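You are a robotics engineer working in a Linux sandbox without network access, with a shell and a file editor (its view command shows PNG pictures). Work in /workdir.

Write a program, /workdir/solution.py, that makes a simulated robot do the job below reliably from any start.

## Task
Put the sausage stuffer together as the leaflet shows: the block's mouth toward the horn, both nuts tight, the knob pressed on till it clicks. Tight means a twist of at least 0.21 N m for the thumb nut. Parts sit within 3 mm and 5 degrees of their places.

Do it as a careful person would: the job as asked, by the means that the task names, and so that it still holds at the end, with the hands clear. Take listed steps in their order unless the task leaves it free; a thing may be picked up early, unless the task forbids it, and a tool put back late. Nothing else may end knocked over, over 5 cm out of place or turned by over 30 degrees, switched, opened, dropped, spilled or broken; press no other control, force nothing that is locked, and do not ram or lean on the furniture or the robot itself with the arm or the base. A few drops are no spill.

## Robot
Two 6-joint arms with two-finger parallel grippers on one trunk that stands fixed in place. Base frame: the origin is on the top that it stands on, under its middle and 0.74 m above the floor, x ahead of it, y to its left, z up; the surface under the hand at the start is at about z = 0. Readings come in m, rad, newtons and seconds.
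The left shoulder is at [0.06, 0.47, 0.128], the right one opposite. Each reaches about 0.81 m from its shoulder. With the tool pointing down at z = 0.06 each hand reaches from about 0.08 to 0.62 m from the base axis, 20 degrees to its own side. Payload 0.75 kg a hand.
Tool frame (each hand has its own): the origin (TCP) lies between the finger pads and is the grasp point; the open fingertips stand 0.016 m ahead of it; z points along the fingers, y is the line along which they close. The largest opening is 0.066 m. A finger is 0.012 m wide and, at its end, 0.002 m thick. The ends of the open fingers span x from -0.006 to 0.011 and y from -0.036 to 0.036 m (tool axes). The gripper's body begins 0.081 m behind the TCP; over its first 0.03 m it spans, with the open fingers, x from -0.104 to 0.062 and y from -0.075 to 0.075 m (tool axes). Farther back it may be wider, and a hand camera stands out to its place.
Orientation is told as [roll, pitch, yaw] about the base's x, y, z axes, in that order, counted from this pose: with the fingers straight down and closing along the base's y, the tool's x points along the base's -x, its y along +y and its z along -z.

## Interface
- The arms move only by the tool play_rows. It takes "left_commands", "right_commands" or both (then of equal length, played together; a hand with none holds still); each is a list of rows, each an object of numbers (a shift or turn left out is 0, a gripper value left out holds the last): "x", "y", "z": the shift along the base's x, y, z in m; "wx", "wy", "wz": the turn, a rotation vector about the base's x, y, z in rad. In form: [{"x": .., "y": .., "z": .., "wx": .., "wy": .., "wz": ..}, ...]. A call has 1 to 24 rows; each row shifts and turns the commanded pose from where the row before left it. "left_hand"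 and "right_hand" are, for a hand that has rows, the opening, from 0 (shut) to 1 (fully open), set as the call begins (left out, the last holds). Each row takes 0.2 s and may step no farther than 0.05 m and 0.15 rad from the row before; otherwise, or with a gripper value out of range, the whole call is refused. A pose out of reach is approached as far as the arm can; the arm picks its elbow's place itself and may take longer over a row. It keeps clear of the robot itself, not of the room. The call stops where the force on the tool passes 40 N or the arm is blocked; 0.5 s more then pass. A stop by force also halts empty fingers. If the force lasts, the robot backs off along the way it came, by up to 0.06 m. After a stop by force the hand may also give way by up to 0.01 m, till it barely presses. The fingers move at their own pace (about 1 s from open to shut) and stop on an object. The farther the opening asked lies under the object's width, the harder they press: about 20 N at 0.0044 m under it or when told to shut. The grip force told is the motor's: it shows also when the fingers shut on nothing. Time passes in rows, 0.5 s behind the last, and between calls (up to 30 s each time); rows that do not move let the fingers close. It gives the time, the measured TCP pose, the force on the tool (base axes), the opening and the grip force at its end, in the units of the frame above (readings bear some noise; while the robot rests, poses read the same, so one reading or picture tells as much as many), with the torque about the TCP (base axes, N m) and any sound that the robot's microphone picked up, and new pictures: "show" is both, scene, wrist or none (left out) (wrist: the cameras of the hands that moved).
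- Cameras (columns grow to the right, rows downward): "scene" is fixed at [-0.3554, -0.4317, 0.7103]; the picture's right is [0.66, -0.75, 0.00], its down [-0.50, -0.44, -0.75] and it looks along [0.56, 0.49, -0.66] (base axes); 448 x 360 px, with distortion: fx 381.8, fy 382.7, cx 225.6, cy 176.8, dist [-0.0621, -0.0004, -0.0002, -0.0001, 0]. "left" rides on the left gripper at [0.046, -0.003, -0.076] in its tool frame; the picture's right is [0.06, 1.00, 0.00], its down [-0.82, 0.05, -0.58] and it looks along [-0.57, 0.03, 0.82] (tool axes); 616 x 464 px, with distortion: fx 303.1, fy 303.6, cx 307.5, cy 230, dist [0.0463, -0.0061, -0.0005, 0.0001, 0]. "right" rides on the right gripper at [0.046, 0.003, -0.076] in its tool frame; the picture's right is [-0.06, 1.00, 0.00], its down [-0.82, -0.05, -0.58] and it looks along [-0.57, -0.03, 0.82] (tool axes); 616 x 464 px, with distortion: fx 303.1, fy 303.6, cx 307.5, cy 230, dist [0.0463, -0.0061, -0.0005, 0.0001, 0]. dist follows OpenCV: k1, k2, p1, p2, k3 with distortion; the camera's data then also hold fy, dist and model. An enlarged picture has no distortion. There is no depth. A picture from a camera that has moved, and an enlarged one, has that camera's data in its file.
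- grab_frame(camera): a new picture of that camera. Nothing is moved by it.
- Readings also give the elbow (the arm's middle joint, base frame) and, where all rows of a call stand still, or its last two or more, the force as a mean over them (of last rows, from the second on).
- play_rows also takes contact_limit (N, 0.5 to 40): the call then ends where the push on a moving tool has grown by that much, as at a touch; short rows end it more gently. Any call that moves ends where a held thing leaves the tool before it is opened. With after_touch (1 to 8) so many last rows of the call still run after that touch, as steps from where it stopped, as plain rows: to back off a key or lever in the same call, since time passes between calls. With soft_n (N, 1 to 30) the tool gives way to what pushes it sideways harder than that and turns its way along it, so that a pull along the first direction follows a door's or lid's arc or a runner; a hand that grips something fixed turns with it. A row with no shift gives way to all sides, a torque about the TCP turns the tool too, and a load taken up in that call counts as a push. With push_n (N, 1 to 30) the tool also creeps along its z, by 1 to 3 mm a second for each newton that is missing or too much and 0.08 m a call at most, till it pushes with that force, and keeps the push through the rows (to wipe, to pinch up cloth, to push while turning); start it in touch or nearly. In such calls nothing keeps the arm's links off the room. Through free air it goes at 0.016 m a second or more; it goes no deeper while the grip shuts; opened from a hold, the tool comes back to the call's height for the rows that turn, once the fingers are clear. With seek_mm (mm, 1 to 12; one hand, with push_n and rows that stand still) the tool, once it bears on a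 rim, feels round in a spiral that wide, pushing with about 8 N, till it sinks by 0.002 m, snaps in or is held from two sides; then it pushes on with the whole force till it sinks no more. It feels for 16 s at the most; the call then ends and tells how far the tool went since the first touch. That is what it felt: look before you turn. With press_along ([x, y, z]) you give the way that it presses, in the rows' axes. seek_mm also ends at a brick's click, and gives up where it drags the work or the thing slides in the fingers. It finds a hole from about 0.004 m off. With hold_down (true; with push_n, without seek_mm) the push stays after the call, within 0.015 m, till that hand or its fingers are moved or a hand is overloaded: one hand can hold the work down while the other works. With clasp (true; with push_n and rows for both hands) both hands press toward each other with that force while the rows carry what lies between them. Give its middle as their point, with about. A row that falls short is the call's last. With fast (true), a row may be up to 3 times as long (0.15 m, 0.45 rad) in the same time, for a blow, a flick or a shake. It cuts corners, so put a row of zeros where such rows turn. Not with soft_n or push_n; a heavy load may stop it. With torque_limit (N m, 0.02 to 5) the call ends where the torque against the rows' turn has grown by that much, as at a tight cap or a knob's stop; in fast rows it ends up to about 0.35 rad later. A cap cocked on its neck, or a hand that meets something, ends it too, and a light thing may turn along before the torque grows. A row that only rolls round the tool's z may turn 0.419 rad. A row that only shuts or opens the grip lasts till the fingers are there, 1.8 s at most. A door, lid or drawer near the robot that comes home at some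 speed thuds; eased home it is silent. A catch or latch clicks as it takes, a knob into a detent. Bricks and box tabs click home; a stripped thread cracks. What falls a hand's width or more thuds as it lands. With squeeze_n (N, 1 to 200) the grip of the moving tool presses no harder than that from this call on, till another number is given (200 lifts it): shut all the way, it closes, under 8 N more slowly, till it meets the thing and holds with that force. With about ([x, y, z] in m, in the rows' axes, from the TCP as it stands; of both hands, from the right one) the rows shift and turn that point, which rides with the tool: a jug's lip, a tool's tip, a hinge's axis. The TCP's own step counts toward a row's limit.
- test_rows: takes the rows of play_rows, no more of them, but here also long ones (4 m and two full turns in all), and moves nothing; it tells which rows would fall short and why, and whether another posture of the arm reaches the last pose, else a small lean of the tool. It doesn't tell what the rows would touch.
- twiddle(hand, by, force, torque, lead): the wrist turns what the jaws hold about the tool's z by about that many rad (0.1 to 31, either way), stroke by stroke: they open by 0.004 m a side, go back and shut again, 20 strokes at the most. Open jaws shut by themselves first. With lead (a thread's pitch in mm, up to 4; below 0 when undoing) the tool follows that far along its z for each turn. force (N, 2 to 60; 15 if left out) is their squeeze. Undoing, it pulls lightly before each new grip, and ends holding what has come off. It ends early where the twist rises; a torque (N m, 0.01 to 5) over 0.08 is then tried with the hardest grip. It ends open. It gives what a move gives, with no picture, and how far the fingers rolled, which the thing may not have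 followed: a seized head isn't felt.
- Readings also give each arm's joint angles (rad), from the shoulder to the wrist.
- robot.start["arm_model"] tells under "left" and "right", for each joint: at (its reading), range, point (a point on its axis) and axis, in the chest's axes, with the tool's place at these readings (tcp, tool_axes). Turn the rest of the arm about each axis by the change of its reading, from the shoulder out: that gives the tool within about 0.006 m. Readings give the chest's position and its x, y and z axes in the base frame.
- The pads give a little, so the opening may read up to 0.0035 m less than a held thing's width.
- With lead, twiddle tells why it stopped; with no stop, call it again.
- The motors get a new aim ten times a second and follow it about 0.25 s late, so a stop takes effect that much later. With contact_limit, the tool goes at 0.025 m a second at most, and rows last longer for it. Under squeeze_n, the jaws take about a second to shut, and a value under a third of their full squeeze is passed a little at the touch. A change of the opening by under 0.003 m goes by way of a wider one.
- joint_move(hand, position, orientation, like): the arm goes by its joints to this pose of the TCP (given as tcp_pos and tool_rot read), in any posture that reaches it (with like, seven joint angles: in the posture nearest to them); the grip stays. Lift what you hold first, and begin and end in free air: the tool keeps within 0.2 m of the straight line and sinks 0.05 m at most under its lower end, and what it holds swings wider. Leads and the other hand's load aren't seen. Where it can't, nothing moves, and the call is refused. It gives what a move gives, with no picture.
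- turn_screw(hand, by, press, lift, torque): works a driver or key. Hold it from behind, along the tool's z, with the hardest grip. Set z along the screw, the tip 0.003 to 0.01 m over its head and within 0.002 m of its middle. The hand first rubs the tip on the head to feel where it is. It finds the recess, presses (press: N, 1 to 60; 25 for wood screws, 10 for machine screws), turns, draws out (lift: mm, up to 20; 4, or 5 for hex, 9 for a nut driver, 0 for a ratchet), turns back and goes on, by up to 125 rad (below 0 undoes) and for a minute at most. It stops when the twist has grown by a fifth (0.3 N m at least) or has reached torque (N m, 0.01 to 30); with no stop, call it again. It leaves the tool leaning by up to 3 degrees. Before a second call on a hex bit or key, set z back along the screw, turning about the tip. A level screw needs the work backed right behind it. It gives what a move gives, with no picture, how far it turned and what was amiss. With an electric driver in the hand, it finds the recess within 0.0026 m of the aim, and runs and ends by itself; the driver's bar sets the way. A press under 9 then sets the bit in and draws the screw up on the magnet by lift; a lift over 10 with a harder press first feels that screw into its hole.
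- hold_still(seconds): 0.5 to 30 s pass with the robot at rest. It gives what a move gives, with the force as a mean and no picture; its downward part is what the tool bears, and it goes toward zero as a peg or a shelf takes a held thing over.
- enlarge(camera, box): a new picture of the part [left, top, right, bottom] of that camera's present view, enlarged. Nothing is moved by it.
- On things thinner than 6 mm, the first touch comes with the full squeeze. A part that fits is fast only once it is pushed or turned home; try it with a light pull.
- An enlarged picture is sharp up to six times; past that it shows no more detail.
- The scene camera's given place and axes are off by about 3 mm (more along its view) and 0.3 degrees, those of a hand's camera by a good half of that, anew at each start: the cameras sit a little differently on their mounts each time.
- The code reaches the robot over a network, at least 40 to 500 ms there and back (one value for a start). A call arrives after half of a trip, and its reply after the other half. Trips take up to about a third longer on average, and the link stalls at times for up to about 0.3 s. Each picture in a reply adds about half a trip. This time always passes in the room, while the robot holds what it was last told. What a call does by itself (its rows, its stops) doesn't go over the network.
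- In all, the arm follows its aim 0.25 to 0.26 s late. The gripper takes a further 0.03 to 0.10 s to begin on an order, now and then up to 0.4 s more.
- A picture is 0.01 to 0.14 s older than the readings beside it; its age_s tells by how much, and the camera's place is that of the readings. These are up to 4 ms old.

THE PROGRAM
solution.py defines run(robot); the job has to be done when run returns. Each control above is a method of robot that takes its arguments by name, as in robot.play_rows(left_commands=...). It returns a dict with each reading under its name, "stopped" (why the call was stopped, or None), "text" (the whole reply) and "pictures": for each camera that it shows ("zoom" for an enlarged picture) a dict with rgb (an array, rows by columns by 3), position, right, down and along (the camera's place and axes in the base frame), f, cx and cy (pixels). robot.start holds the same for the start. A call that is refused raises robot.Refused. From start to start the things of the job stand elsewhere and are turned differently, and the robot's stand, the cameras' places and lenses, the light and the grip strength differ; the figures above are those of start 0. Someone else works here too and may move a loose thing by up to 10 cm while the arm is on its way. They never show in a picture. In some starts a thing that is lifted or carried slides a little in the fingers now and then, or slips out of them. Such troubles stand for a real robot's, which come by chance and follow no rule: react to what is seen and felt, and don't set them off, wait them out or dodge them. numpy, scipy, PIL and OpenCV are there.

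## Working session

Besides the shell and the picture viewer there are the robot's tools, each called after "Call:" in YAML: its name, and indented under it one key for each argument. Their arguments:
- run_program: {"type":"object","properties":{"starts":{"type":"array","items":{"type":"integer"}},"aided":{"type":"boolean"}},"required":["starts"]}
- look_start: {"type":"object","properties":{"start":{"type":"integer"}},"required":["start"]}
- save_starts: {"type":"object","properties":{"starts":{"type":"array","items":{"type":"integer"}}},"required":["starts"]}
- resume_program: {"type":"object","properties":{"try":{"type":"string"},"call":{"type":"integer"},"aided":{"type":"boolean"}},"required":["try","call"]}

Start 0 reads:
time: 0.0
left_tcp_pos: [0.2881, 0.0127, 0.2226]
left_tool_rot: [0.014, 0.008, -0.003]
left_contact_force: [-0.5, 0.2, -0.4]
left_torque: [-0.03, -0.01, 0.01]
left_grip_width: 0.066
left_grip_force: 0.1
left_joint angles: [1.107, 0.649, 0.0, 0.613, 0.002, 1.897, 1.103]
left_elbow: [0.1618, 0.265, 0.3311]
right_tcp_pos: [0.2827, -0.2128, 0.2965]
right_tool_rot: [-0.01, 0.009, 0.004]
right_contact_force: [0.2, 0.2, -0.9]
right_torque: [0.02, -0.06, 0.0]
right_grip_width: 0.066
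right_grip_force: 0.1
right_joint angles: [0.857, -0.03, 0.0, 1.377, 0.0, 1.808, 0.853]
right_elbow: [0.093, -0.4318, 0.4299]
chest position: [-0.0001, 0.0001, 0.1282]
chest axes: [[1.0, 0.0004, 0.0], [-0.0004, 1.0, 0.0], [0.0, 0.0, 1.0]]
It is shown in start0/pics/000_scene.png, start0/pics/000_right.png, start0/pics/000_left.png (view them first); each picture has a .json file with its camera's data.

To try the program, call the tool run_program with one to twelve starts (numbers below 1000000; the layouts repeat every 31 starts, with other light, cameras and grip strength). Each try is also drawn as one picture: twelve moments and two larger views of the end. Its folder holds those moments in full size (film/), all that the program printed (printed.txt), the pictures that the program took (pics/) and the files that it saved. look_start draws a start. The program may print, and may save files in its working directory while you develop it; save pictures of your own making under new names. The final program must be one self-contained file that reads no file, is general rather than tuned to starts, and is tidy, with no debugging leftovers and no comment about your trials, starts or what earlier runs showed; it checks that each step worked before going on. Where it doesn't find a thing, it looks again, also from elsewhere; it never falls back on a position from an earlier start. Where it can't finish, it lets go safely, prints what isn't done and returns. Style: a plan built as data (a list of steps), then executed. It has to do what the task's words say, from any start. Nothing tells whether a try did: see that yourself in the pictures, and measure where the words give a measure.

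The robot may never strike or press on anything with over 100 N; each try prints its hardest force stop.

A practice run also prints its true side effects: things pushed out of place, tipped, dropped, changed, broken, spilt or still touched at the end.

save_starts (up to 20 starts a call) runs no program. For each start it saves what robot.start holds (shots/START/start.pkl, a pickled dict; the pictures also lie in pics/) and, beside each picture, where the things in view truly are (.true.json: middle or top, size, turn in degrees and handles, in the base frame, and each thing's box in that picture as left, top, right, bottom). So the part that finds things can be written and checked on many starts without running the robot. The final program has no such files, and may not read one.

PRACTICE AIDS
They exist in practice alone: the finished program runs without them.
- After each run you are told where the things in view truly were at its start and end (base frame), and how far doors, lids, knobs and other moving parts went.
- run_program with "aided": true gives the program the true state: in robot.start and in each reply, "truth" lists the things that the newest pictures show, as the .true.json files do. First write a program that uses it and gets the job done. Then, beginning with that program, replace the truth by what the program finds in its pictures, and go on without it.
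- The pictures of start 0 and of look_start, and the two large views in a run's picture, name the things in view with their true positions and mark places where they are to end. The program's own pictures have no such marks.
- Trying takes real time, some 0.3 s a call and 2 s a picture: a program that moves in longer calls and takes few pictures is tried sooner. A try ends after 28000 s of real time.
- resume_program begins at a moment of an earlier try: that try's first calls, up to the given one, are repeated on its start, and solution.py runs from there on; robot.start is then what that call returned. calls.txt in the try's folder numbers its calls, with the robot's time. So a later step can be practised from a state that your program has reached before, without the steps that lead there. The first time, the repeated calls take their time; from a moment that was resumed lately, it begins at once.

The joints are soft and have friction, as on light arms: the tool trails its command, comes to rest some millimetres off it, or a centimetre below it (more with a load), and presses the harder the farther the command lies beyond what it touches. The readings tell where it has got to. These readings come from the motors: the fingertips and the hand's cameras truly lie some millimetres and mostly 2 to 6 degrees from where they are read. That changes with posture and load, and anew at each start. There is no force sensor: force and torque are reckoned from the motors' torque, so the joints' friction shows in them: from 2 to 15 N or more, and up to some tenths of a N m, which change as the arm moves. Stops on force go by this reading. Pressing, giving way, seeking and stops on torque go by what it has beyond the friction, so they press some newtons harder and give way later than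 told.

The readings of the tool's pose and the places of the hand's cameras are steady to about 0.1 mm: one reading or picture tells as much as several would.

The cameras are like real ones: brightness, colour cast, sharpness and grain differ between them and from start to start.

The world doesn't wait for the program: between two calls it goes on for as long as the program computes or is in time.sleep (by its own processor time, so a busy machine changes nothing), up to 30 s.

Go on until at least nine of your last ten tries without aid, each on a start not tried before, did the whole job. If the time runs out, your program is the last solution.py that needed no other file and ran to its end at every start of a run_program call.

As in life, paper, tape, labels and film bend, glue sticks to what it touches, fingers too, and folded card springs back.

```bash
cd /workdir; ls -laR . | head -50; for f in start0/pics/*.json; do echo $f; cat $f; echo; done; nproc; free -g; python3 -c "import cv2, scipy, numpy; print(cv2.__version__, scipy.__version__, numpy.__version__)"; pip list 2>/dev/null
```

```text
.:
total 16
drwxr-xr-x  4 agent agent 4096 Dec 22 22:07 .
drwxr-xr-x 22 root  root  4096 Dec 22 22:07 ..
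drwxr-xr-x  2 agent agent 4096 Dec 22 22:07 pics
drwxr-xr-x  3 agent agent 4096 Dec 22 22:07 start0

./pics:
total 8
drwxr-xr-x 2 agent agent 4096 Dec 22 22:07 .
drwxr-xr-x 4 agent agent 4096 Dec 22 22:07 ..

./start0:
total 12
drwxr-xr-x 3 agent agent 4096 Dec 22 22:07 .
drwxr-xr-x 4 agent agent 4096 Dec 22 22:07 ..
drwxr-xr-x 2 agent agent 4096 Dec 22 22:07 pics

./start0/pics:
total 1068
drwxr-xr-x 2 agent agent   4096 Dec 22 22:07 .
drwxr-xr-x 3 agent agent   4096 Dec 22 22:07 ..
-rw-r--r-- 1 agent agent    276 Jan  1  1970 000_left.json
-rw-r--r-- 1 agent agent 422009 Jan  1  1970 000_left.png
-rw-r--r-- 1 agent agent    280 Jan  1  1970 000_right.json
-rw-r--r-- 1 agent agent 364317 Jan  1  1970 000_right.png
-rw-r--r-- 1 agent agent    281 Jan  1  1970 000_scene.json
-rw-r--r-- 1 agent agent 279590 Jan  1  1970 000_scene.png
start0/pics/000_left.json
{"position": [0.242, 0.0098, 0.2991], "right": [-0.0536, 0.9985, 0.0139], "down": [0.8224, 0.0363, 0.5678], "along": [0.5664, 0.0418, -0.8231], "f": 303.1, "cx": 307.5, "cy": 230.0, "fy": 303.6, "dist": [0.0463, -0.0061, -0.0005, 0.0001, 0], "model": "radial", "age_s": 0.036}
start0/pics/000_right.json
{"position": [0.2365, -0.2092, 0.3724], "right": [0.0578, 0.9983, -0.0123], "down": [0.8218, -0.0407, 0.5683], "along": [0.5668, -0.0429, -0.8228], "f": 303.1, "cx": 307.5, "cy": 230.0, "fy": 303.6, "dist": [0.0463, -0.0061, -0.0005, 0.0001, 0], "model": "radial", "age_s": 0.022}
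start0/pics/000_scene.json
{"position": [-0.3554, -0.4317, 0.7103], "right": [0.6619, -0.7496, 0.0], "down": [-0.4983, -0.4399, -0.7471], "along": [0.5601, 0.4945, -0.6647], "f": 381.8, "cx": 225.6, "cy": 176.8, "fy": 382.7, "dist": [-0.0621, -0.0004, -0.0002, -0.0001, 0], "model": "radial", "age_s": 0.034}
2
               total        used        free      shared  buff/cache   available
Mem:               3           0           3           0           0           3
Swap:              0           0           0
4.12.0 1.16.1 2.3.5
```

View /workdir/start0/pics/000_scene.png

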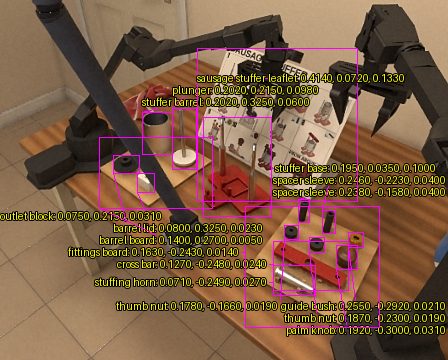

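View /workdir/start0/pics/000_right.png

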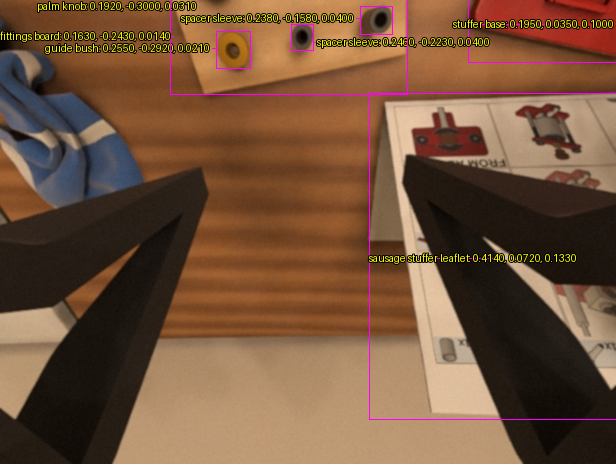

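View /workdir/start0/pics/000_left.png

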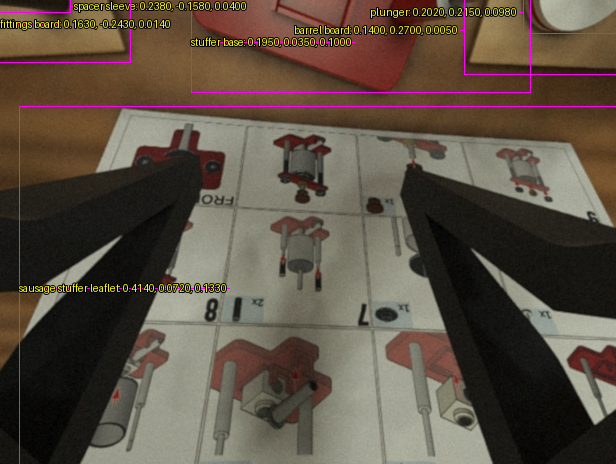

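Call:
save_starts:
  starts: [0,1,2,3,4,5,6,7,8,9,10,11,12,13,14,15,16,17,18,19]

```text
shots/0: start.pkl, pics/000_scene.true.json, pics/000_right.true.json, pics/000_left.true.json
shots/1: start.pkl, pics/000_scene.true.json, pics/000_right.true.json, pics/000_left.true.json
shots/2: start.pkl, pics/000_scene.true.json, pics/000_right.true.json, pics/000_left.true.json
shots/3: start.pkl, pics/000_scene.true.json, pics/000_right.true.json, pics/000_left.true.json
shots/4: start.pkl, pics/000_scene.true.json, pics/000_right.true.json, pics/000_left.true.json
shots/5: start.pkl, pics/000_scene.true.json, pics/000_right.true.json, pics/000_left.true.json
shots/6: start.pkl, pics/000_scene.true.json, pics/000_right.true.json, pics/000_left.true.json
shots/7: start.pkl, pics/000_scene.true.json, pics/000_right.true.json, pics/000_left.true.json
shots/8: start.pkl, pics/000_scene.true.json, pics/000_right.true.json, pics/000_left.true.json
shots/9: start.pkl, pics/000_scene.true.json, pics/000_right.true.json, pics/000_left.true.json
shots/10: start.pkl, pics/000_scene.true.json, pics/000_right.true.json, pics/000_left.true.json
shots/11: start.pkl, pics/000_scene.true.json, pics/000_right.true.json, pics/000_left.true.json
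shots/12: start.pkl, pics/000_scene.true.json, pics/000_right.true.json, pics/000_left.true.json
shots/13: start.pkl, pics/000_scene.true.json, pics/000_right.true.json, pics/000_left.true.json
shots/14: start.pkl, pics/000_scene.true.json, pics/000_right.true.json, pics/000_left.true.json
shots/15: start.pkl, pics/000_scene.true.json, pics/000_right.true.json, pics/000_left.true.json
shots/16: start.pkl, pics/000_scene.true.json, pics/000_right.true.json, pics/000_left.true.json
shots/17: start.pkl, pics/000_scene.true.json, pics/000_right.true.json, pics/000_left.true.json
shots/18: start.pkl, pics/000_scene.true.json, pics/000_right.true.json, pics/000_left.true.json
shots/19: start.pkl, pics/000_scene.true.json, pics/000_right.true.json, pics/000_left.true.json
```

```bash
cd /workdir; ls -R shots/0; cat shots/0/pics/*scene*.true.json; python3 -c "
import pickle
d=pickle.load(open('shots/0/start.pkl','rb'))
for k,v in d.items():
    if k=='pictures':
        for c,p in v.items(): print(c,{a:(b if a!='rgb' else b.shape) for a,b in p.items()})
    else: print(k,':',v)
"
```

```text
shots/0:
pics
start.pkl

shots/0/pics:
000_left.json
000_left.png
000_left.true.json
000_right.json
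000_right.png
000_right.true.json
000_scene.json
000_scene.png
000_scene.true.json
{"time_s": 0.0, "things": [{"name": "stuffer base", "centre": [0.195, 0.035, 0.1], "size": [0.168, 0.145, 0.199], "yaw": -104.0, "tilt": 0, "foot_top_z": [0.0, 0.199], "box": [203, 117, 271, 216]}, {"name": "outlet block", "centre": [0.075, 0.215, 0.031], "size": [0.046, 0.046, 0.042], "yaw": 0.0, "tilt": 0, "foot_top_z": [0.01, 0.052], "box": [137, 173, 154, 192]}, {"name": "stuffing horn", "centre": [0.071, -0.249, 0.027], "size": [0.026, 0.085, 0.026], "yaw": 7.0, "tilt": 0, "foot_top_z": [0.014, 0.04], "box": [273, 265, 315, 295]}, {"name": "stuffer barrel", "centre": [0.202, 0.325, 0.06], "size": [0.076, 0.077, 0.1], "yaw": -90.0, "tilt": 0, "foot_top_z": [0.01, 0.11], "box": [142, 112, 172, 154]}, {"name": "plunger", "centre": [0.202, 0.215, 0.098], "size": [0.068, 0.068, 0.176], "yaw": -90.0, "tilt": 0, "foot_top_z": [0.01, 0.186], "box": [172, 108, 196, 169]}, {"name": "barrel lid", "centre": [0.08, 0.325, 0.023], "size": [0.074, 0.074, 0.026], "yaw": -90.0, "tilt": 0, "foot_top_z": [0.01, 0.036], "box": [113, 155, 139, 173]}, {"name": "spacer sleeve", "centre": [0.238, -0.158, 0.04], "size": [0.017, 0.017, 0.061], "yaw": -83.0, "tilt": 0, "foot_top_z": [0.01, 0.071], "box": [298, 199, 309, 222]}, {"name": "spacer sleeve", "centre": [0.246, -0.223, 0.04], "size": [0.017, 0.017, 0.061], "yaw": -83.0, "tilt": 0, "foot_top_z": [0.01, 0.071], "box": [322, 210, 335, 233]}, {"name": "cross bar", "centre": [0.127, -0.248, 0.024], "size": [0.16, 0.034, 0.012], "yaw": -83.0, "tilt": 0, "foot_top_z": [0.018, 0.03], "box": [273, 241, 348, 290]}, {"name": "guide bush", "centre": [0.255, -0.292, 0.021], "size": [0.028, 0.028, 0.022], "yaw": -83.0, "tilt": 0, "foot_top_z": [0.01, 0.032], "box":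 [348, 232, 363, 247]}, {"name": "thumb nut", "centre": [0.178, -0.166, 0.019], "size": [0.03, 0.032, 0.018], "yaw": 97.0, "tilt": 0, "foot_top_z": [0.01, 0.028], "box": [284, 225, 298, 239]}, {"name": "thumb nut", "centre": [0.187, -0.23, 0.019], "size": [0.03, 0.032, 0.018], "yaw": 97.0, "tilt": 0, "foot_top_z": [0.01, 0.028], "box": [309, 237, 324, 252]}, {"name": "palm knob", "centre": [0.192, -0.3, 0.031], "size": [0.042, 0.042, 0.041], "yaw": 97.0, "tilt": 0, "foot_top_z": [0.01, 0.051], "box": [336, 245, 357, 269]}, {"name": "sausage stuffer leaflet", "centre": [0.414, 0.072, 0.133], "size": [0.42, 0.193, 0.265], "yaw": -91.0, "tilt": 0, "foot_top_z": [0.0, 0.265], "box": [197, 48, 357, 201]}, {"name": "fittings board", "centre": [0.163, -0.243, 0.014], "size": [0.22, 0.24, 0.027], "yaw": -83.0, "tilt": 0, "foot_top_z": [0.0, 0.027], "box": [245, 206, 379, 327]}, {"name": "barrel board", "centre": [0.14, 0.27, 0.005], "size": [0.22, 0.24, 0.01], "yaw": -90.0, "tilt": 0, "foot_top_z": [0.0, 0.01], "box": [99, 137, 212, 208]}]}stopped : None
text : time: 0.0
left_tcp_pos: [0.2881, 0.0127, 0.2226]
left_tool_rot: [0.014, 0.008, -0.003]
left_contact_force: [-0.5, 0.2, -0.4]
left_torque: [-0.03, -0.01, 0.01]
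left_grip_width: 0.066
left_grip_force: 0.1
left_joint angles: [1.107, 0.649, 0.0, 0.613, 0.002, 1.897, 1.103]
left_elbow: [0.1618, 0.265, 0.3311]
right_tcp_pos: [0.2827, -0.2128, 0.2965]
right_tool_rot: [-0.01, 0.009, 0.004]
right_contact_force: [0.2, 0.2, -0.9]
right_torque: [0.02, -0.06, 0.0]
right_grip_width: 0.066
right_grip_force: 0.1
right_joint angles: [0.857, -0.03, 0.0, 1.377, 0.0, 1.808, 0.853]
right_elbow: [0.093, -0.4318, 0.4299]
chest position: [-0.0001, 0.0001, 0.1282]
chest axes: [[1.0, 0.0004, 0.0], [-0.0004, 1.0, 0.0], [0.0, 0.0, 1.0]]
time : 0.0
left_tcp_pos : [0.2881, 0.0127, 0.2226]
left_tool_rot : [0.014, 0.008, -0.003]
left_contact_force : [-0.5, 0.2, -0.4]
left_torque : [-0.03, -0.01, 0.01]
left_grip_width : 0.066
left_grip_force : 0.1
left_joint angles : [1.107, 0.649, 0.0, 0.613, 0.002, 1.897, 1.103]
left_elbow : [0.1618, 0.265, 0.3311]
right_tcp_pos : [0.2827, -0.2128, 0.2965]
right_tool_rot : [-0.01, 0.009, 0.004]
right_contact_force : [0.2, 0.2, -0.9]
right_torque : [0.02, -0.06, 0.0]
right_grip_width : 0.066
right_grip_force : 0.1
right_joint angles : [0.857, -0.03, 0.0, 1.377, 0.0, 1.808, 0.853]
right_elbow : [0.093, -0.4318, 0.4299]
chest position : [-0.0001, 0.0001, 0.1282]
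chest axes : [[1.0, 0.0004, 0.0], [-0.0004, 1.0, 0.0], [0.0, 0.0, 1.0]]
scene {'position': array([-0.3554, -0.4317,  0.7103]), 'right': array([ 0.6619, -0.7496,  0.    ]), 'down': array([-0.4983, -0.4399, -0.7471]), 'along': array([ 0.5601,  0.4945, -0.6647]), 'f': 381.8, 'cx': 225.6, 'cy': 176.8, 'fy': 382.7, 'dist': array([-0.0621, -0.0004, -0.0002, -0.0001,  0.    ]), 'model': 'radial', 'age_s': 0.034, 'rgb': (360, 448, 3)}
right {'position': array([ 0.2365, -0.2092,  0.3724]), 'right': array([ 0.0578,  0.9983, -0.0123]), 'down': array([ 0.8218, -0.0407,  0.5683]), 'along': array([ 0.5668, -0.0429, -0.8228]), 'f': 303.1, 'cx': 307.5, 'cy': 230.0, 'fy': 303.6, 'dist': array([ 0.0463, -0.0061, -0.0005,  0.0001,  0.    ]), 'model': 'radial', 'age_s': 0.022, 'rgb': (464, 616, 3)}
left {'position': array([0.242 , 0.0098, 0.2991]), 'right': array([-0.0536,  0.9985,  0.0139]), 'down': array([0.8224, 0.0363, 0.5678]), 'along': array([ 0.5664,  0.0418, -0.8231]), 'f': 303.1, 'cx': 307.5, 'cy': 230.0, 'fy': 303.6, 'dist': array([ 0.0463, -0.0061, -0.0005,  0.0001,  0.    ]), 'model': 'radial', 'age_s': 0.036, 'rgb': (464, 616, 3)}
arm_model : {'left': {'at': [1.10724, 0.64891, 0.0, 0.61279, 0.00227, 1.89665, 1.10252], 'range': [[-3.05433, 3.05433], [-1.81514, 1.22173], [0.0, 0.0], [0.03491, 3.10669], [-3.05433, 3.05433], [-1.8326, 2.19911], [-3.05433, 3.05433]], 'point': [[0.06, 0.47, -0.048], [0.06, 0.47, 0.0], [0.06, 0.47, 0.0], [0.1623, 0.2654, 0.2031], [0.2475, 0.095, 0.2639], [0.2901, 0.0098, 0.2943], [0.2891, 0.0112, 0.1896]], 'axis': [[0.0, 0.0, -1.0], [0.8945, 0.4471, 0.0], [0.0, 0.0, 0.0], [0.8945, 0.4471, 0.0], [-0.4259, 0.8521, -0.3042], [0.8948, 0.4465, -0.0022], [0.0095, -0.0141, 0.9999]], 'slides': [False, False, False, False, False, False, False], 'tcp': [0.2882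, 0.0126, 0.0946], 'tool_axes': [[-1.0, 0.0046, 0.0087], [0.0047, 0.9999, 0.0141], [-0.0087, 0.0141, -0.9999]]}, 'right': {'at': [0.85748, -0.02985, 0.0, 1.37689, -0.00052, 1.80886, 0.85347], 'range': [[-3.05433, 3.05433], [-1.81514, 1.22173], [0.0, 0.0], [0.03491, 3.10669], [-3.05433, 3.05433], [-1.8326, 2.19911], [-3.05433, 3.05433]], 'point': [[0.06, -0.47, -0.048], [0.06, -0.47, 0.0], [0.06, -0.47, 0.0], [0.0931, -0.4318, 0.3017], [0.2207, -0.2843, 0.3461], [0.2845, -0.2105, 0.3683], [0.2835, -0.2117, 0.2635]], 'axis': [[0.0, 0.0, 1.0], [-0.7562, 0.6543, 0.0], [0.0, 0.0, 0.0], [-0.7562, 0.6543, 0.0], [0.638, 0.7374, 0.2219], [-0.7562, 0.6544, -0.0004], [-0.0091, -0.0111, -0.9999]], 'slides': [False, False, False, False, False, False, False], 'tcp': [0.2827, -0.2128, 0.1685], 'tool_axes': [[-1.0, -0.0031, 0.0083], [-0.0032, 0.9999, -0.0111], [-0.0083, -0.0111, -0.9999]]}}
```

```bash
cd /workdir; cat > solution.py <<'E'
import numpy as np, cv2
def run(robot):
    def sv(n,r,k='zoom'):
        cv2.imwrite(n+'.png', r['pictures'][k]['rgb'][:,:,::-1])
        print(n,{a:(b if a!='rgb' else b.shape) for a,b in r['pictures'][k].items()})
    r=robot.play_rows(left_commands=[dict(y=0.03,z=0.01)]*10,right_commands=[dict(y=-0.02,z=0.003)]*10,show='both')
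    print(r['text'])
    sv('leaf',robot.enlarge(camera='scene',box=[190,40,365,205]))
    for i,(x,y) in enumerate([(195,45),(270,55),(195,105),(260,120)]):
        sv('leaf%d'%i,robot.enlarge(camera='scene',box=[x,y,x+90,y+80]))
    sv('base',robot.enlarge(camera='scene',box=[185,110,295,220]))
    sv('fit',robot.enlarge(camera='scene',box=[260,190,375,305]))
    sv('bar',robot.enlarge(camera='scene',box=[100,100,210,210]))
E
python3 - <<'E'
import json
for s in range(20):
    t=json.load(open(f'/workdir/shots/{s}/pics/000_scene.true.json'))['things']
    print('--',s)
    for o in t: print('  ',o['name'],o['centre'],o['size'],o['yaw'],o['tilt'],{k:v for k,v in o.items() if k not in('name','centre','size','yaw','tilt','box','foot_top_z')}) if s<5 else None
E
```

```text
-- 0
   stuffer base [0.195, 0.035, 0.1] [0.168, 0.145, 0.199] -104.0 0 {}
   outlet block [0.075, 0.215, 0.031] [0.046, 0.046, 0.042] 0.0 0 {}
   stuffing horn [0.071, -0.249, 0.027] [0.026, 0.085, 0.026] 7.0 0 {}
   stuffer barrel [0.202, 0.325, 0.06] [0.076, 0.077, 0.1] -90.0 0 {}
   plunger [0.202, 0.215, 0.098] [0.068, 0.068, 0.176] -90.0 0 {}
   barrel lid [0.08, 0.325, 0.023] [0.074, 0.074, 0.026] -90.0 0 {}
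   spacer sleeve [0.238, -0.158, 0.04] [0.017, 0.017, 0.061] -83.0 0 {}
   spacer sleeve [0.246, -0.223, 0.04] [0.017, 0.017, 0.061] -83.0 0 {}
   cross bar [0.127, -0.248, 0.024] [0.16, 0.034, 0.012] -83.0 0 {}
   guide bush [0.255, -0.292, 0.021] [0.028, 0.028, 0.022] -83.0 0 {}
   thumb nut [0.178, -0.166, 0.019] [0.03, 0.032, 0.018] 97.0 0 {}
   thumb nut [0.187, -0.23, 0.019] [0.03, 0.032, 0.018] 97.0 0 {}
   palm knob [0.192, -0.3, 0.031] [0.042, 0.042, 0.041] 97.0 0 {}
   sausage stuffer leaflet [0.414, 0.072, 0.133] [0.42, 0.193, 0.265] -91.0 0 {}
   fittings board [0.163, -0.243, 0.014] [0.22, 0.24, 0.027] -83.0 0 {}
   barrel board [0.14, 0.27, 0.005] [0.22, 0.24, 0.01] -90.0 0 {}
-- 1
   stuffer base [0.185, 0.016, 0.1] [0.168, 0.145, 0.199] -70.0 0 {}
   outlet block [0.075, 0.215, 0.031] [0.046, 0.046, 0.042] 0.0 0 {}
   stuffing horn [0.064, -0.224, 0.027] [0.026, 0.085, 0.026] -3.0 0 {}
   stuffer barrel [0.202, 0.325, 0.06] [0.076, 0.077, 0.1] -90.0 0 {}
   plunger [0.202, 0.215, 0.098] [0.068, 0.068, 0.176] -90.0 0 {}
   barrel lid [0.08, 0.325, 0.023] [0.074, 0.074, 0.026] -90.0 0 {}
   spacer sleeve [0.245, -0.165, 0.04] [0.017, 0.017, 0.061] -93.0 0 {}
   spacer sleeve [0.241, -0.23, 0.04] [0.017, 0.017, 0.061] -93.0 0 {}
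   cross bar [0.12, -0.234, 0.024] [0.16, 0.034, 0.012] -93.0 0 {}
   guide bush [0.238, -0.3, 0.021] [0.028, 0.028, 0.022] -93.0 0 {}
   thumb nut [0.185, -0.162, 0.019] [0.03, 0.032, 0.018] 87.0 0 {}
   thumb nut [0.181, -0.227, 0.019] [0.03, 0.032, 0.018] 87.0 0 {}
   palm knob [0.175, -0.297, 0.031] [0.042, 0.042, 0.041] 87.0 0 {}
   sausage stuffer leaflet [0.422, 0.002, 0.133] [0.42, 0.193, 0.265] -97.0 0 {}
   fittings board [0.156, -0.236, 0.014] [0.22, 0.24, 0.027] -93.0 0 {}
   barrel board [0.14, 0.27, 0.005] [0.22, 0.24, 0.01] -90.0 0 {}
-- 2
   stuffer base [0.139, -0.002, 0.1] [0.168, 0.145, 0.199] -85.0 0 {}
   outlet block [0.075, 0.215, 0.031] [0.046, 0.046, 0.042] 0.0 0 {}
   stuffing horn [0.06, -0.219, 0.027] [0.026, 0.085, 0.026] -2.0 0 {}
   stuffer barrel [0.202, 0.325, 0.06] [0.076, 0.077, 0.1] -90.0 0 {}
   plunger [0.202, 0.215, 0.098] [0.068, 0.068, 0.176] -90.0 0 {}
   barrel lid [0.08, 0.325, 0.023] [0.074, 0.074, 0.026] -90.0 0 {}
   spacer sleeve [0.24, -0.158, 0.04] [0.017, 0.017, 0.061] -92.0 0 {}
   spacer sleeve [0.237, -0.223, 0.04] [0.017, 0.017, 0.061] -92.0 0 {}
   cross bar [0.115, -0.228, 0.024] [0.16, 0.034, 0.012] -92.0 0 {}
   guide bush [0.234, -0.293, 0.021] [0.028, 0.028, 0.022] -92.0 0 {}
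   thumb nut [0.18, -0.156, 0.019] [0.03, 0.032, 0.018] 88.0 0 {}
   thumb nut [0.177, -0.22, 0.019] [0.03, 0.032, 0.018] 88.0 0 {}
   palm knob [0.171, -0.29, 0.031] [0.042, 0.042, 0.041] 88.0 0 {}
   sausage stuffer leaflet [0.408, 0.006, 0.133] [0.42, 0.193, 0.265] -94.0 0 {}
   fittings board [0.151, -0.229, 0.014] [0.22, 0.24, 0.027] -92.0 0 {}
   barrel board [0.14, 0.27, 0.005] [0.22, 0.24, 0.01] -90.0 0 {}
-- 3
   stuffer base [0.199, 0.034, 0.1] [0.168, 0.145, 0.199] -102.0 0 {}
   outlet block [0.075, 0.215, 0.031] [0.046, 0.046, 0.042] 0.0 0 {}
   stuffing horn [0.061, -0.196, 0.027] [0.026, 0.085, 0.026] -11.0 0 {}
   stuffer barrel [0.202, 0.325, 0.06] [0.076, 0.077, 0.1] -90.0 0 {}
   plunger [0.202, 0.215, 0.098] [0.068, 0.068, 0.176] -90.0 0 {}
   barrel lid [0.08, 0.325, 0.023] [0.074, 0.074, 0.026] -90.0 0 {}
   spacer sleeve [0.248, -0.162, 0.04] [0.017, 0.017, 0.061] -101.0 0 {}
   spacer sleeve [0.236, -0.226, 0.04] [0.017, 0.017, 0.061] -101.0 0 {}
   cross bar [0.115, -0.213, 0.024] [0.16, 0.034, 0.012] -101.0 0 {}
   guide bush [0.223, -0.295, 0.021] [0.028, 0.028, 0.022] -101.0 0 {}
   thumb nut [0.189, -0.151, 0.019] [0.03, 0.032, 0.018] 79.0 0 {}
   thumb nut [0.177, -0.215, 0.019] [0.03, 0.032, 0.018] 79.0 0 {}
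   palm knob [0.161, -0.283, 0.031] [0.042, 0.042, 0.041] 79.0 0 {}
   sausage stuffer leaflet [0.423, -0.036, 0.133] [0.42, 0.193, 0.265] -88.0 0 {}Traceback (most recent call last):
  File "<stdin>", line 5, in <module>
KeyError: 'size'
```

Call:
run_program:
  starts: [0]
  aided: true

```text
start 0: the program ran to its end; ended at 4 s after 9 calls; force stops 0; side effects: none; picture: runs/002_start0/film.png
truly, at the start (base frame, m): stuffer base middle [0.195, 0.035, 0.1], turned -104.0 degrees; outlet block middle [0.075, 0.215, 0.031], turned 0.0 degrees; stuffing horn middle [0.071, -0.249, 0.027], turned 7.0 degrees; stuffer barrel middle [0.202, 0.325, 0.06], turned -90.0 degrees; plunger middle [0.202, 0.215, 0.098], turned -90.0 degrees; barrel lid middle [0.08, 0.325, 0.023], turned -90.0 degrees; spacer sleeve middle [0.238, -0.158, 0.04], turned -83.0 degrees; spacer sleeve middle [0.246, -0.223, 0.04], turned -83.0 degrees; cross bar middle [0.127, -0.248, 0.024], turned -83.0 degrees; guide bush middle [0.255, -0.292, 0.021], turned -83.0 degrees; thumb nut middle [0.178, -0.166, 0.019], turned 97.0 degrees; thumb nut middle [0.187, -0.23, 0.019], turned 97.0 degrees; palm knob middle [0.192, -0.3, 0.031], turned 97.0 degrees; sausage stuffer leaflet middle [0.414, 0.072, 0.133], turned -91.0 degrees; fittings board middle [0.163, -0.243, 0.014], turned -83.0 degrees; barrel board middle [0.14, 0.27, 0.005], turned -90.0 degrees
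truly, at the end (base frame, m): stuffer base middle [0.195, 0.035, 0.1], turned -104.0 degrees; outlet block middle [0.075, 0.215, 0.031], turned 0.0 degrees; stuffing horn middle [0.071, -0.249, 0.027], turned 7.0 degrees; stuffer barrel middle [0.202, 0.325, 0.06], turned -90.0 degrees; plunger middle [0.202, 0.215, 0.098], turned -90.0 degrees; barrel lid middle [0.08, 0.325, 0.023], turned -90.0 degrees; spacer sleeve middle [0.238, -0.158, 0.04], turned -83.0 degrees; spacer sleeve middle [0.246, -0.223, 0.04], turned -83.0 degrees; cross bar middle [0.127, -0.248, 0.024], turned -83.0 degrees; guide bush middle [0.255, -0.292, 0.021], turned -83.0 degrees; thumb nut middle [0.178, -0.166, 0.019], turned 97.0 degrees; thumb nut middle [0.187, -0.23, 0.019], turned 97.0 degrees; palm knob middle [0.192, -0.3, 0.031], turned 97.0 degrees; blue dish cloth middle [0.331, -0.522, 0.019], its own corners [[0.221, -0.568, 0.006], [0.315, -0.485, 0.001], [0.454, -0.451, 0.001], [0.329, -0.576, 0.001]], 34% lying open; barrel board middle [0.14, 0.27, 0.005], turned -90.0 degrees; sausage stuffer leaflet middle [0.414, 0.072, 0.133], turned -91.0 degrees
dth: 0.066
right_grip_force: 0.0
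right_joint angles: [0.257, -0.354, 0.0, 1.593, -0.002, 1.916, 0.251]
right_elbow: [0.0131, -0.4818, 0.4298]
left joints allow a turn about the tool's z of: [3.491, -2.443]
right joints allow a turn about the tool's z of: [2.793, -3.316]
chest position: [-0.0001, 0.0001, 0.1282]
chest axes: [[1.0, 0.0, 0.0], [0.0, 1.0, 0.0], [0.0, 0.0, 1.0]]
leaf {'position': array([-0.3554, -0.4317,  0.7103]), 'right': array([ 0.6619, -0.7496,  0.    ]), 'down': array([-0.4983, -0.4399, -0.7471]), 'along': array([ 0.5601,  0.4945, -0.6647]), 'f': 818.5, 'cx': 110.5, 'cy': 297.3, 'age_s': 0.046, 'rgb': (358, 448, 3)}
leaf0 {'position': array([-0.3554, -0.4317,  0.7103]), 'right': array([ 0.6619, -0.7496,  0.    ]), 'down': array([-0.4983, -0.4399, -0.7471]), 'along': array([ 0.5601,  0.4945, -0.6647]), 'f': 1690.8, 'cx': 159.4, 'cy': 587.3, 'age_s': 0.029, 'rgb': (358, 448, 3)}
leaf1 {'position': array([-0.3554, -0.4317,  0.7103]), 'right': array([ 0.6619, -0.7496,  0.    ]), 'down': array([-0.4983, -0.4399, -0.7471]), 'along': array([ 0.5601,  0.4945, -0.6647]), 'f': 1678.3, 'cx': -173.6, 'cy': 541.8, 'age_s': 0.036, 'rgb': (358, 448, 3)}
leaf2 {'position': array([-0.3554, -0.4317,  0.7103]), 'right': array([ 0.6619, -0.7496,  0.    ]), 'down': array([-0.4983, -0.4399, -0.7471]), 'along': array([ 0.5601,  0.4945, -0.6647]), 'f': 1708.9, 'cx': 159.1, 'cy': 321.7, 'age_s': 0.019, 'rgb': (358, 448, 3)}
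leaf3 {'position': array([-0.3554, -0.4317,  0.7103]), 'right': array([ 0.6619, -0.7496,  0.    ]), 'down': array([-0.4983, -0.4399, -0.7471]), 'along': array([ 0.5601,  0.4945, -0.6647]), 'f': 1701.6, 'cx': -132.4, 'cy': 254.5, 'age_s': 0.025, 'rgb': (358, 448, 3)}
base {'position': array([-0.3554, -0.4317,  0.7103]), 'right': array([ 0.6619, -0.7496,  0.    ]), 'down': array([-0.4983, -0.4399, -0.7471]), 'along': array([ 0.5601,  0.4945, -0.6647]), 'f': 1242.3, 'cx': 176.8, 'cy': 217.7, 'age_s': 0.032, 'rgb': (358, 448, 3)}
fit {'position': array([-0.3554, -0.4317,  0.7103]), 'right': array([ 0.6619, -0.7496,  0.    ]), 'down': array([-0.4983, -0.4399, -0.7471]), 'along': array([ 0.5601,  0.4945, -0.6647]), 'f': 1169.4, 'cx': -61.8, 'cy': -40.3, 'age_s': 0.015, 'rgb': (358, 448, 3)}
bar {'position': array([-0.3554, -0.4317,  0.7103]), 'right': array([ 0.6619, -0.7496,  0.    ]), 'down': array([-0.4983, -0.4399, -0.7471]), 'along': array([ 0.5601,  0.4945, -0.6647]), 'f': 1236.6, 'cx': 454.5, 'cy': 250.3, 'age_s': 0.021, 'rgb': (358, 448, 3)}
```

```bash
cd /workdir/runs/002_start0; ls . pics film; cat calls.txt; cat printed.txt | head -30; python3 -c "
import cv2,numpy as np
r=lambda n:cv2.imread(n+'.png')
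a=np.vstack([np.hstack([r('leaf0'),r('leaf1')]),np.hstack([r('leaf2'),r('leaf3')])])
cv2.imwrite('/workdir/pics/leaf.png',cv2.resize(a,None,fx=1.7,fy=1.7,interpolation=cv2.INTER_CUBIC))
a=np.vstack([np.hstack([r('leaf'),r('base')]),np.hstack([r('fit'),r('bar')])])
cv2.imwrite('/workdir/pics/parts.png',cv2.resize(a,None,fx=1.7,fy=1.7,interpolation=cv2.INTER_CUBIC))
"
```

```text
.:
bar.png
base.png
calls.txt
film
film.png
fit.png
leaf.png
leaf0.png
leaf1.png
leaf2.png
leaf3.png
pics
printed.txt
solution.py

film:
00_0s.png
01_0s.png
02_0s.png
03_3s.png
04_3s.png
05_3s.png
06_3s.png
07_3s.png
08_3s.png
09_4s.png
10_4s.png
11_4s.png

pics:
000_left.json
000_left.png
000_right.json
000_right.png
000_scene.json
000_scene.png
001_left.json
001_left.png
001_right.json
001_right.png
001_scene.json
001_scene.png
002_zoom.json
002_zoom.png
003_zoom.json
003_zoom.png
004_zoom.json
004_zoom.png
005_zoom.json
005_zoom.png
006_zoom.json
006_zoom.png
007_zoom.json
007_zoom.png
008_zoom.json
008_zoom.png
009_zoom.json
009_zoom.png
1 2.6 s play_rows
2 2.9 s enlarge
3 3.0 s enlarge
4 3.1 s enlarge
5 3.3 s enlarge
6 3.4 s enlarge
7 3.6 s enlarge
8 3.7 s enlarge
9 3.9 s enlarge
time: 2.6
left_tcp_pos: [0.29, 0.3126, 0.3302]
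left_tool_rot: [0.004, 0.01, -0.002]
left_contact_force: [6.2, -5.2, 5.3]
left_torque: [-0.13, -0.37, 0.04]
left_grip_width: 0.066
left_grip_force: 0.0
left_joint angles: [0.599, -0.208, 0.0, 1.452, 0.003, 1.908, 0.595]
left_elbow: [0.057, 0.472, 0.434]
right_tcp_pos: [0.2851, -0.4116, 0.3277]
right_tool_rot: [-0.005, 0.014, 0.002]
right_contact_force: [5.3, 0.3, 0.5]
right_torque: [0.0, -0.27, -0.06]
right_grip_width: 0.066
right_grip_force: 0.0
right_joint angles: [0.257, -0.354, 0.0, 1.593, -0.002, 1.916, 0.251]
right_elbow: [0.0131, -0.4818, 0.4298]
left joints allow a turn about the tool's z of: [3.491, -2.443]
right joints allow a turn about the tool's z of: [2.793, -3.316]
chest position: [-0.0001, 0.0001, 0.1282]
chest axes: [[1.0, 0.0, 0.0], [0.0, 1.0, 0.0], [0.0, 0.0, 1.0]]
leaf {'position': array([-0.3554, -0.4317,  0.7103]), 'right': array([ 0.6619, -0.7496,  0.    ]), 'down': array([-0.4983, -0.4399, -0.7471]), 'along': array([ 0.5601,  0.4945, -0.6647]), 'f': 818.5, 'cx': 110.5, 'cy': 297.3, 'age_s': 0.046, 'rgb': (358, 448, 3)}
leaf0 {'position': array([-0.3554, -0.4317,  0.7103]), 'right': array([ 0.6619, -0.7496,  0.    ]), 'down': array([-0.4983, -0.4399, -0.7471]), 'along': array([ 0.5601,  0.4945, -0.6647]), 'f': 1690.8, 'cx': 159.4, 'cy': 587.3, 'age_s': 0.029, 'rgb': (358, 448, 3)}
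leaf1 {'position': array([-0.3554, -0.4317,  0.7103]), 'right': array([ 0.6619, -0.7496,  0.    ]), 'down': array([-0.4983, -0.4399, -0.7471]), 'along': array([ 0.5601,  0.4945, -0.6647]), 'f': 1678.3, 'cx': -173.6, 'cy': 541.8, 'age_s': 0.036, 'rgb': (358, 448, 3)}
leaf2 {'position': array([-0.3554, -0.4317,  0.7103]), 'right': array([ 0.6619, -0.7496,  0.    ]), 'down': array([-0.4983, -0.4399, -0.7471]), 'along': array([ 0.5601,  0.4945, -0.6647]), 'f': 1708.9, 'cx': 159.1, 'cy': 321.7, 'age_s': 0.019, 'rgb': (358, 448, 3)}
leaf3 {'position': array([-0.3554, -0.4317,  0.7103]), 'right': array([ 0.6619, -0.7496,  0.    ]), 'down': array([-0.4983, -0.4399, -0.7471]), 'along': array([ 0.5601,  0.4945, -0.6647]), 'f': 1701.6, 'cx': -132.4, 'cy': 254.5, 'age_s': 0.025, 'rgb': (358, 448, 3)}
base {'position': array([-0.3554, -0.4317,  0.7103]), 'right': array([ 0.6619, -0.7496,  0.    ]), 'down': array([-0.4983, -0.4399, -0.7471]), 'along': array([ 0.5601,  0.4945, -0.6647]), 'f': 1242.3, 'cx': 176.8, 'cy': 217.7, 'age_s': 0.032, 'rgb': (358, 448, 3)}
fit {'position': array([-0.3554, -0.4317,  0.7103]), 'right': array([ 0.6619, -0.7496,  0.    ]), 'down': array([-0.4983, -0.4399, -0.7471]), 'along': array([ 0.5601,  0.4945, -0.6647]), 'f': 1169.4, 'cx': -61.8, 'cy': -40.3, 'age_s': 0.015, 'rgb': (358, 448, 3)}
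bar {'position': array([-0.3554, -0.4317,  0.7103]), 'right': array([ 0.6619, -0.7496,  0.    ]), 'down': array([-0.4983, -0.4399, -0.7471]), 'along': array([ 0.5601,  0.4945, -0.6647]), 'f': 1236.6, 'cx': 454.5, 'cy': 250.3, 'age_s': 0.021, 'rgb': (358, 448, 3)}
```

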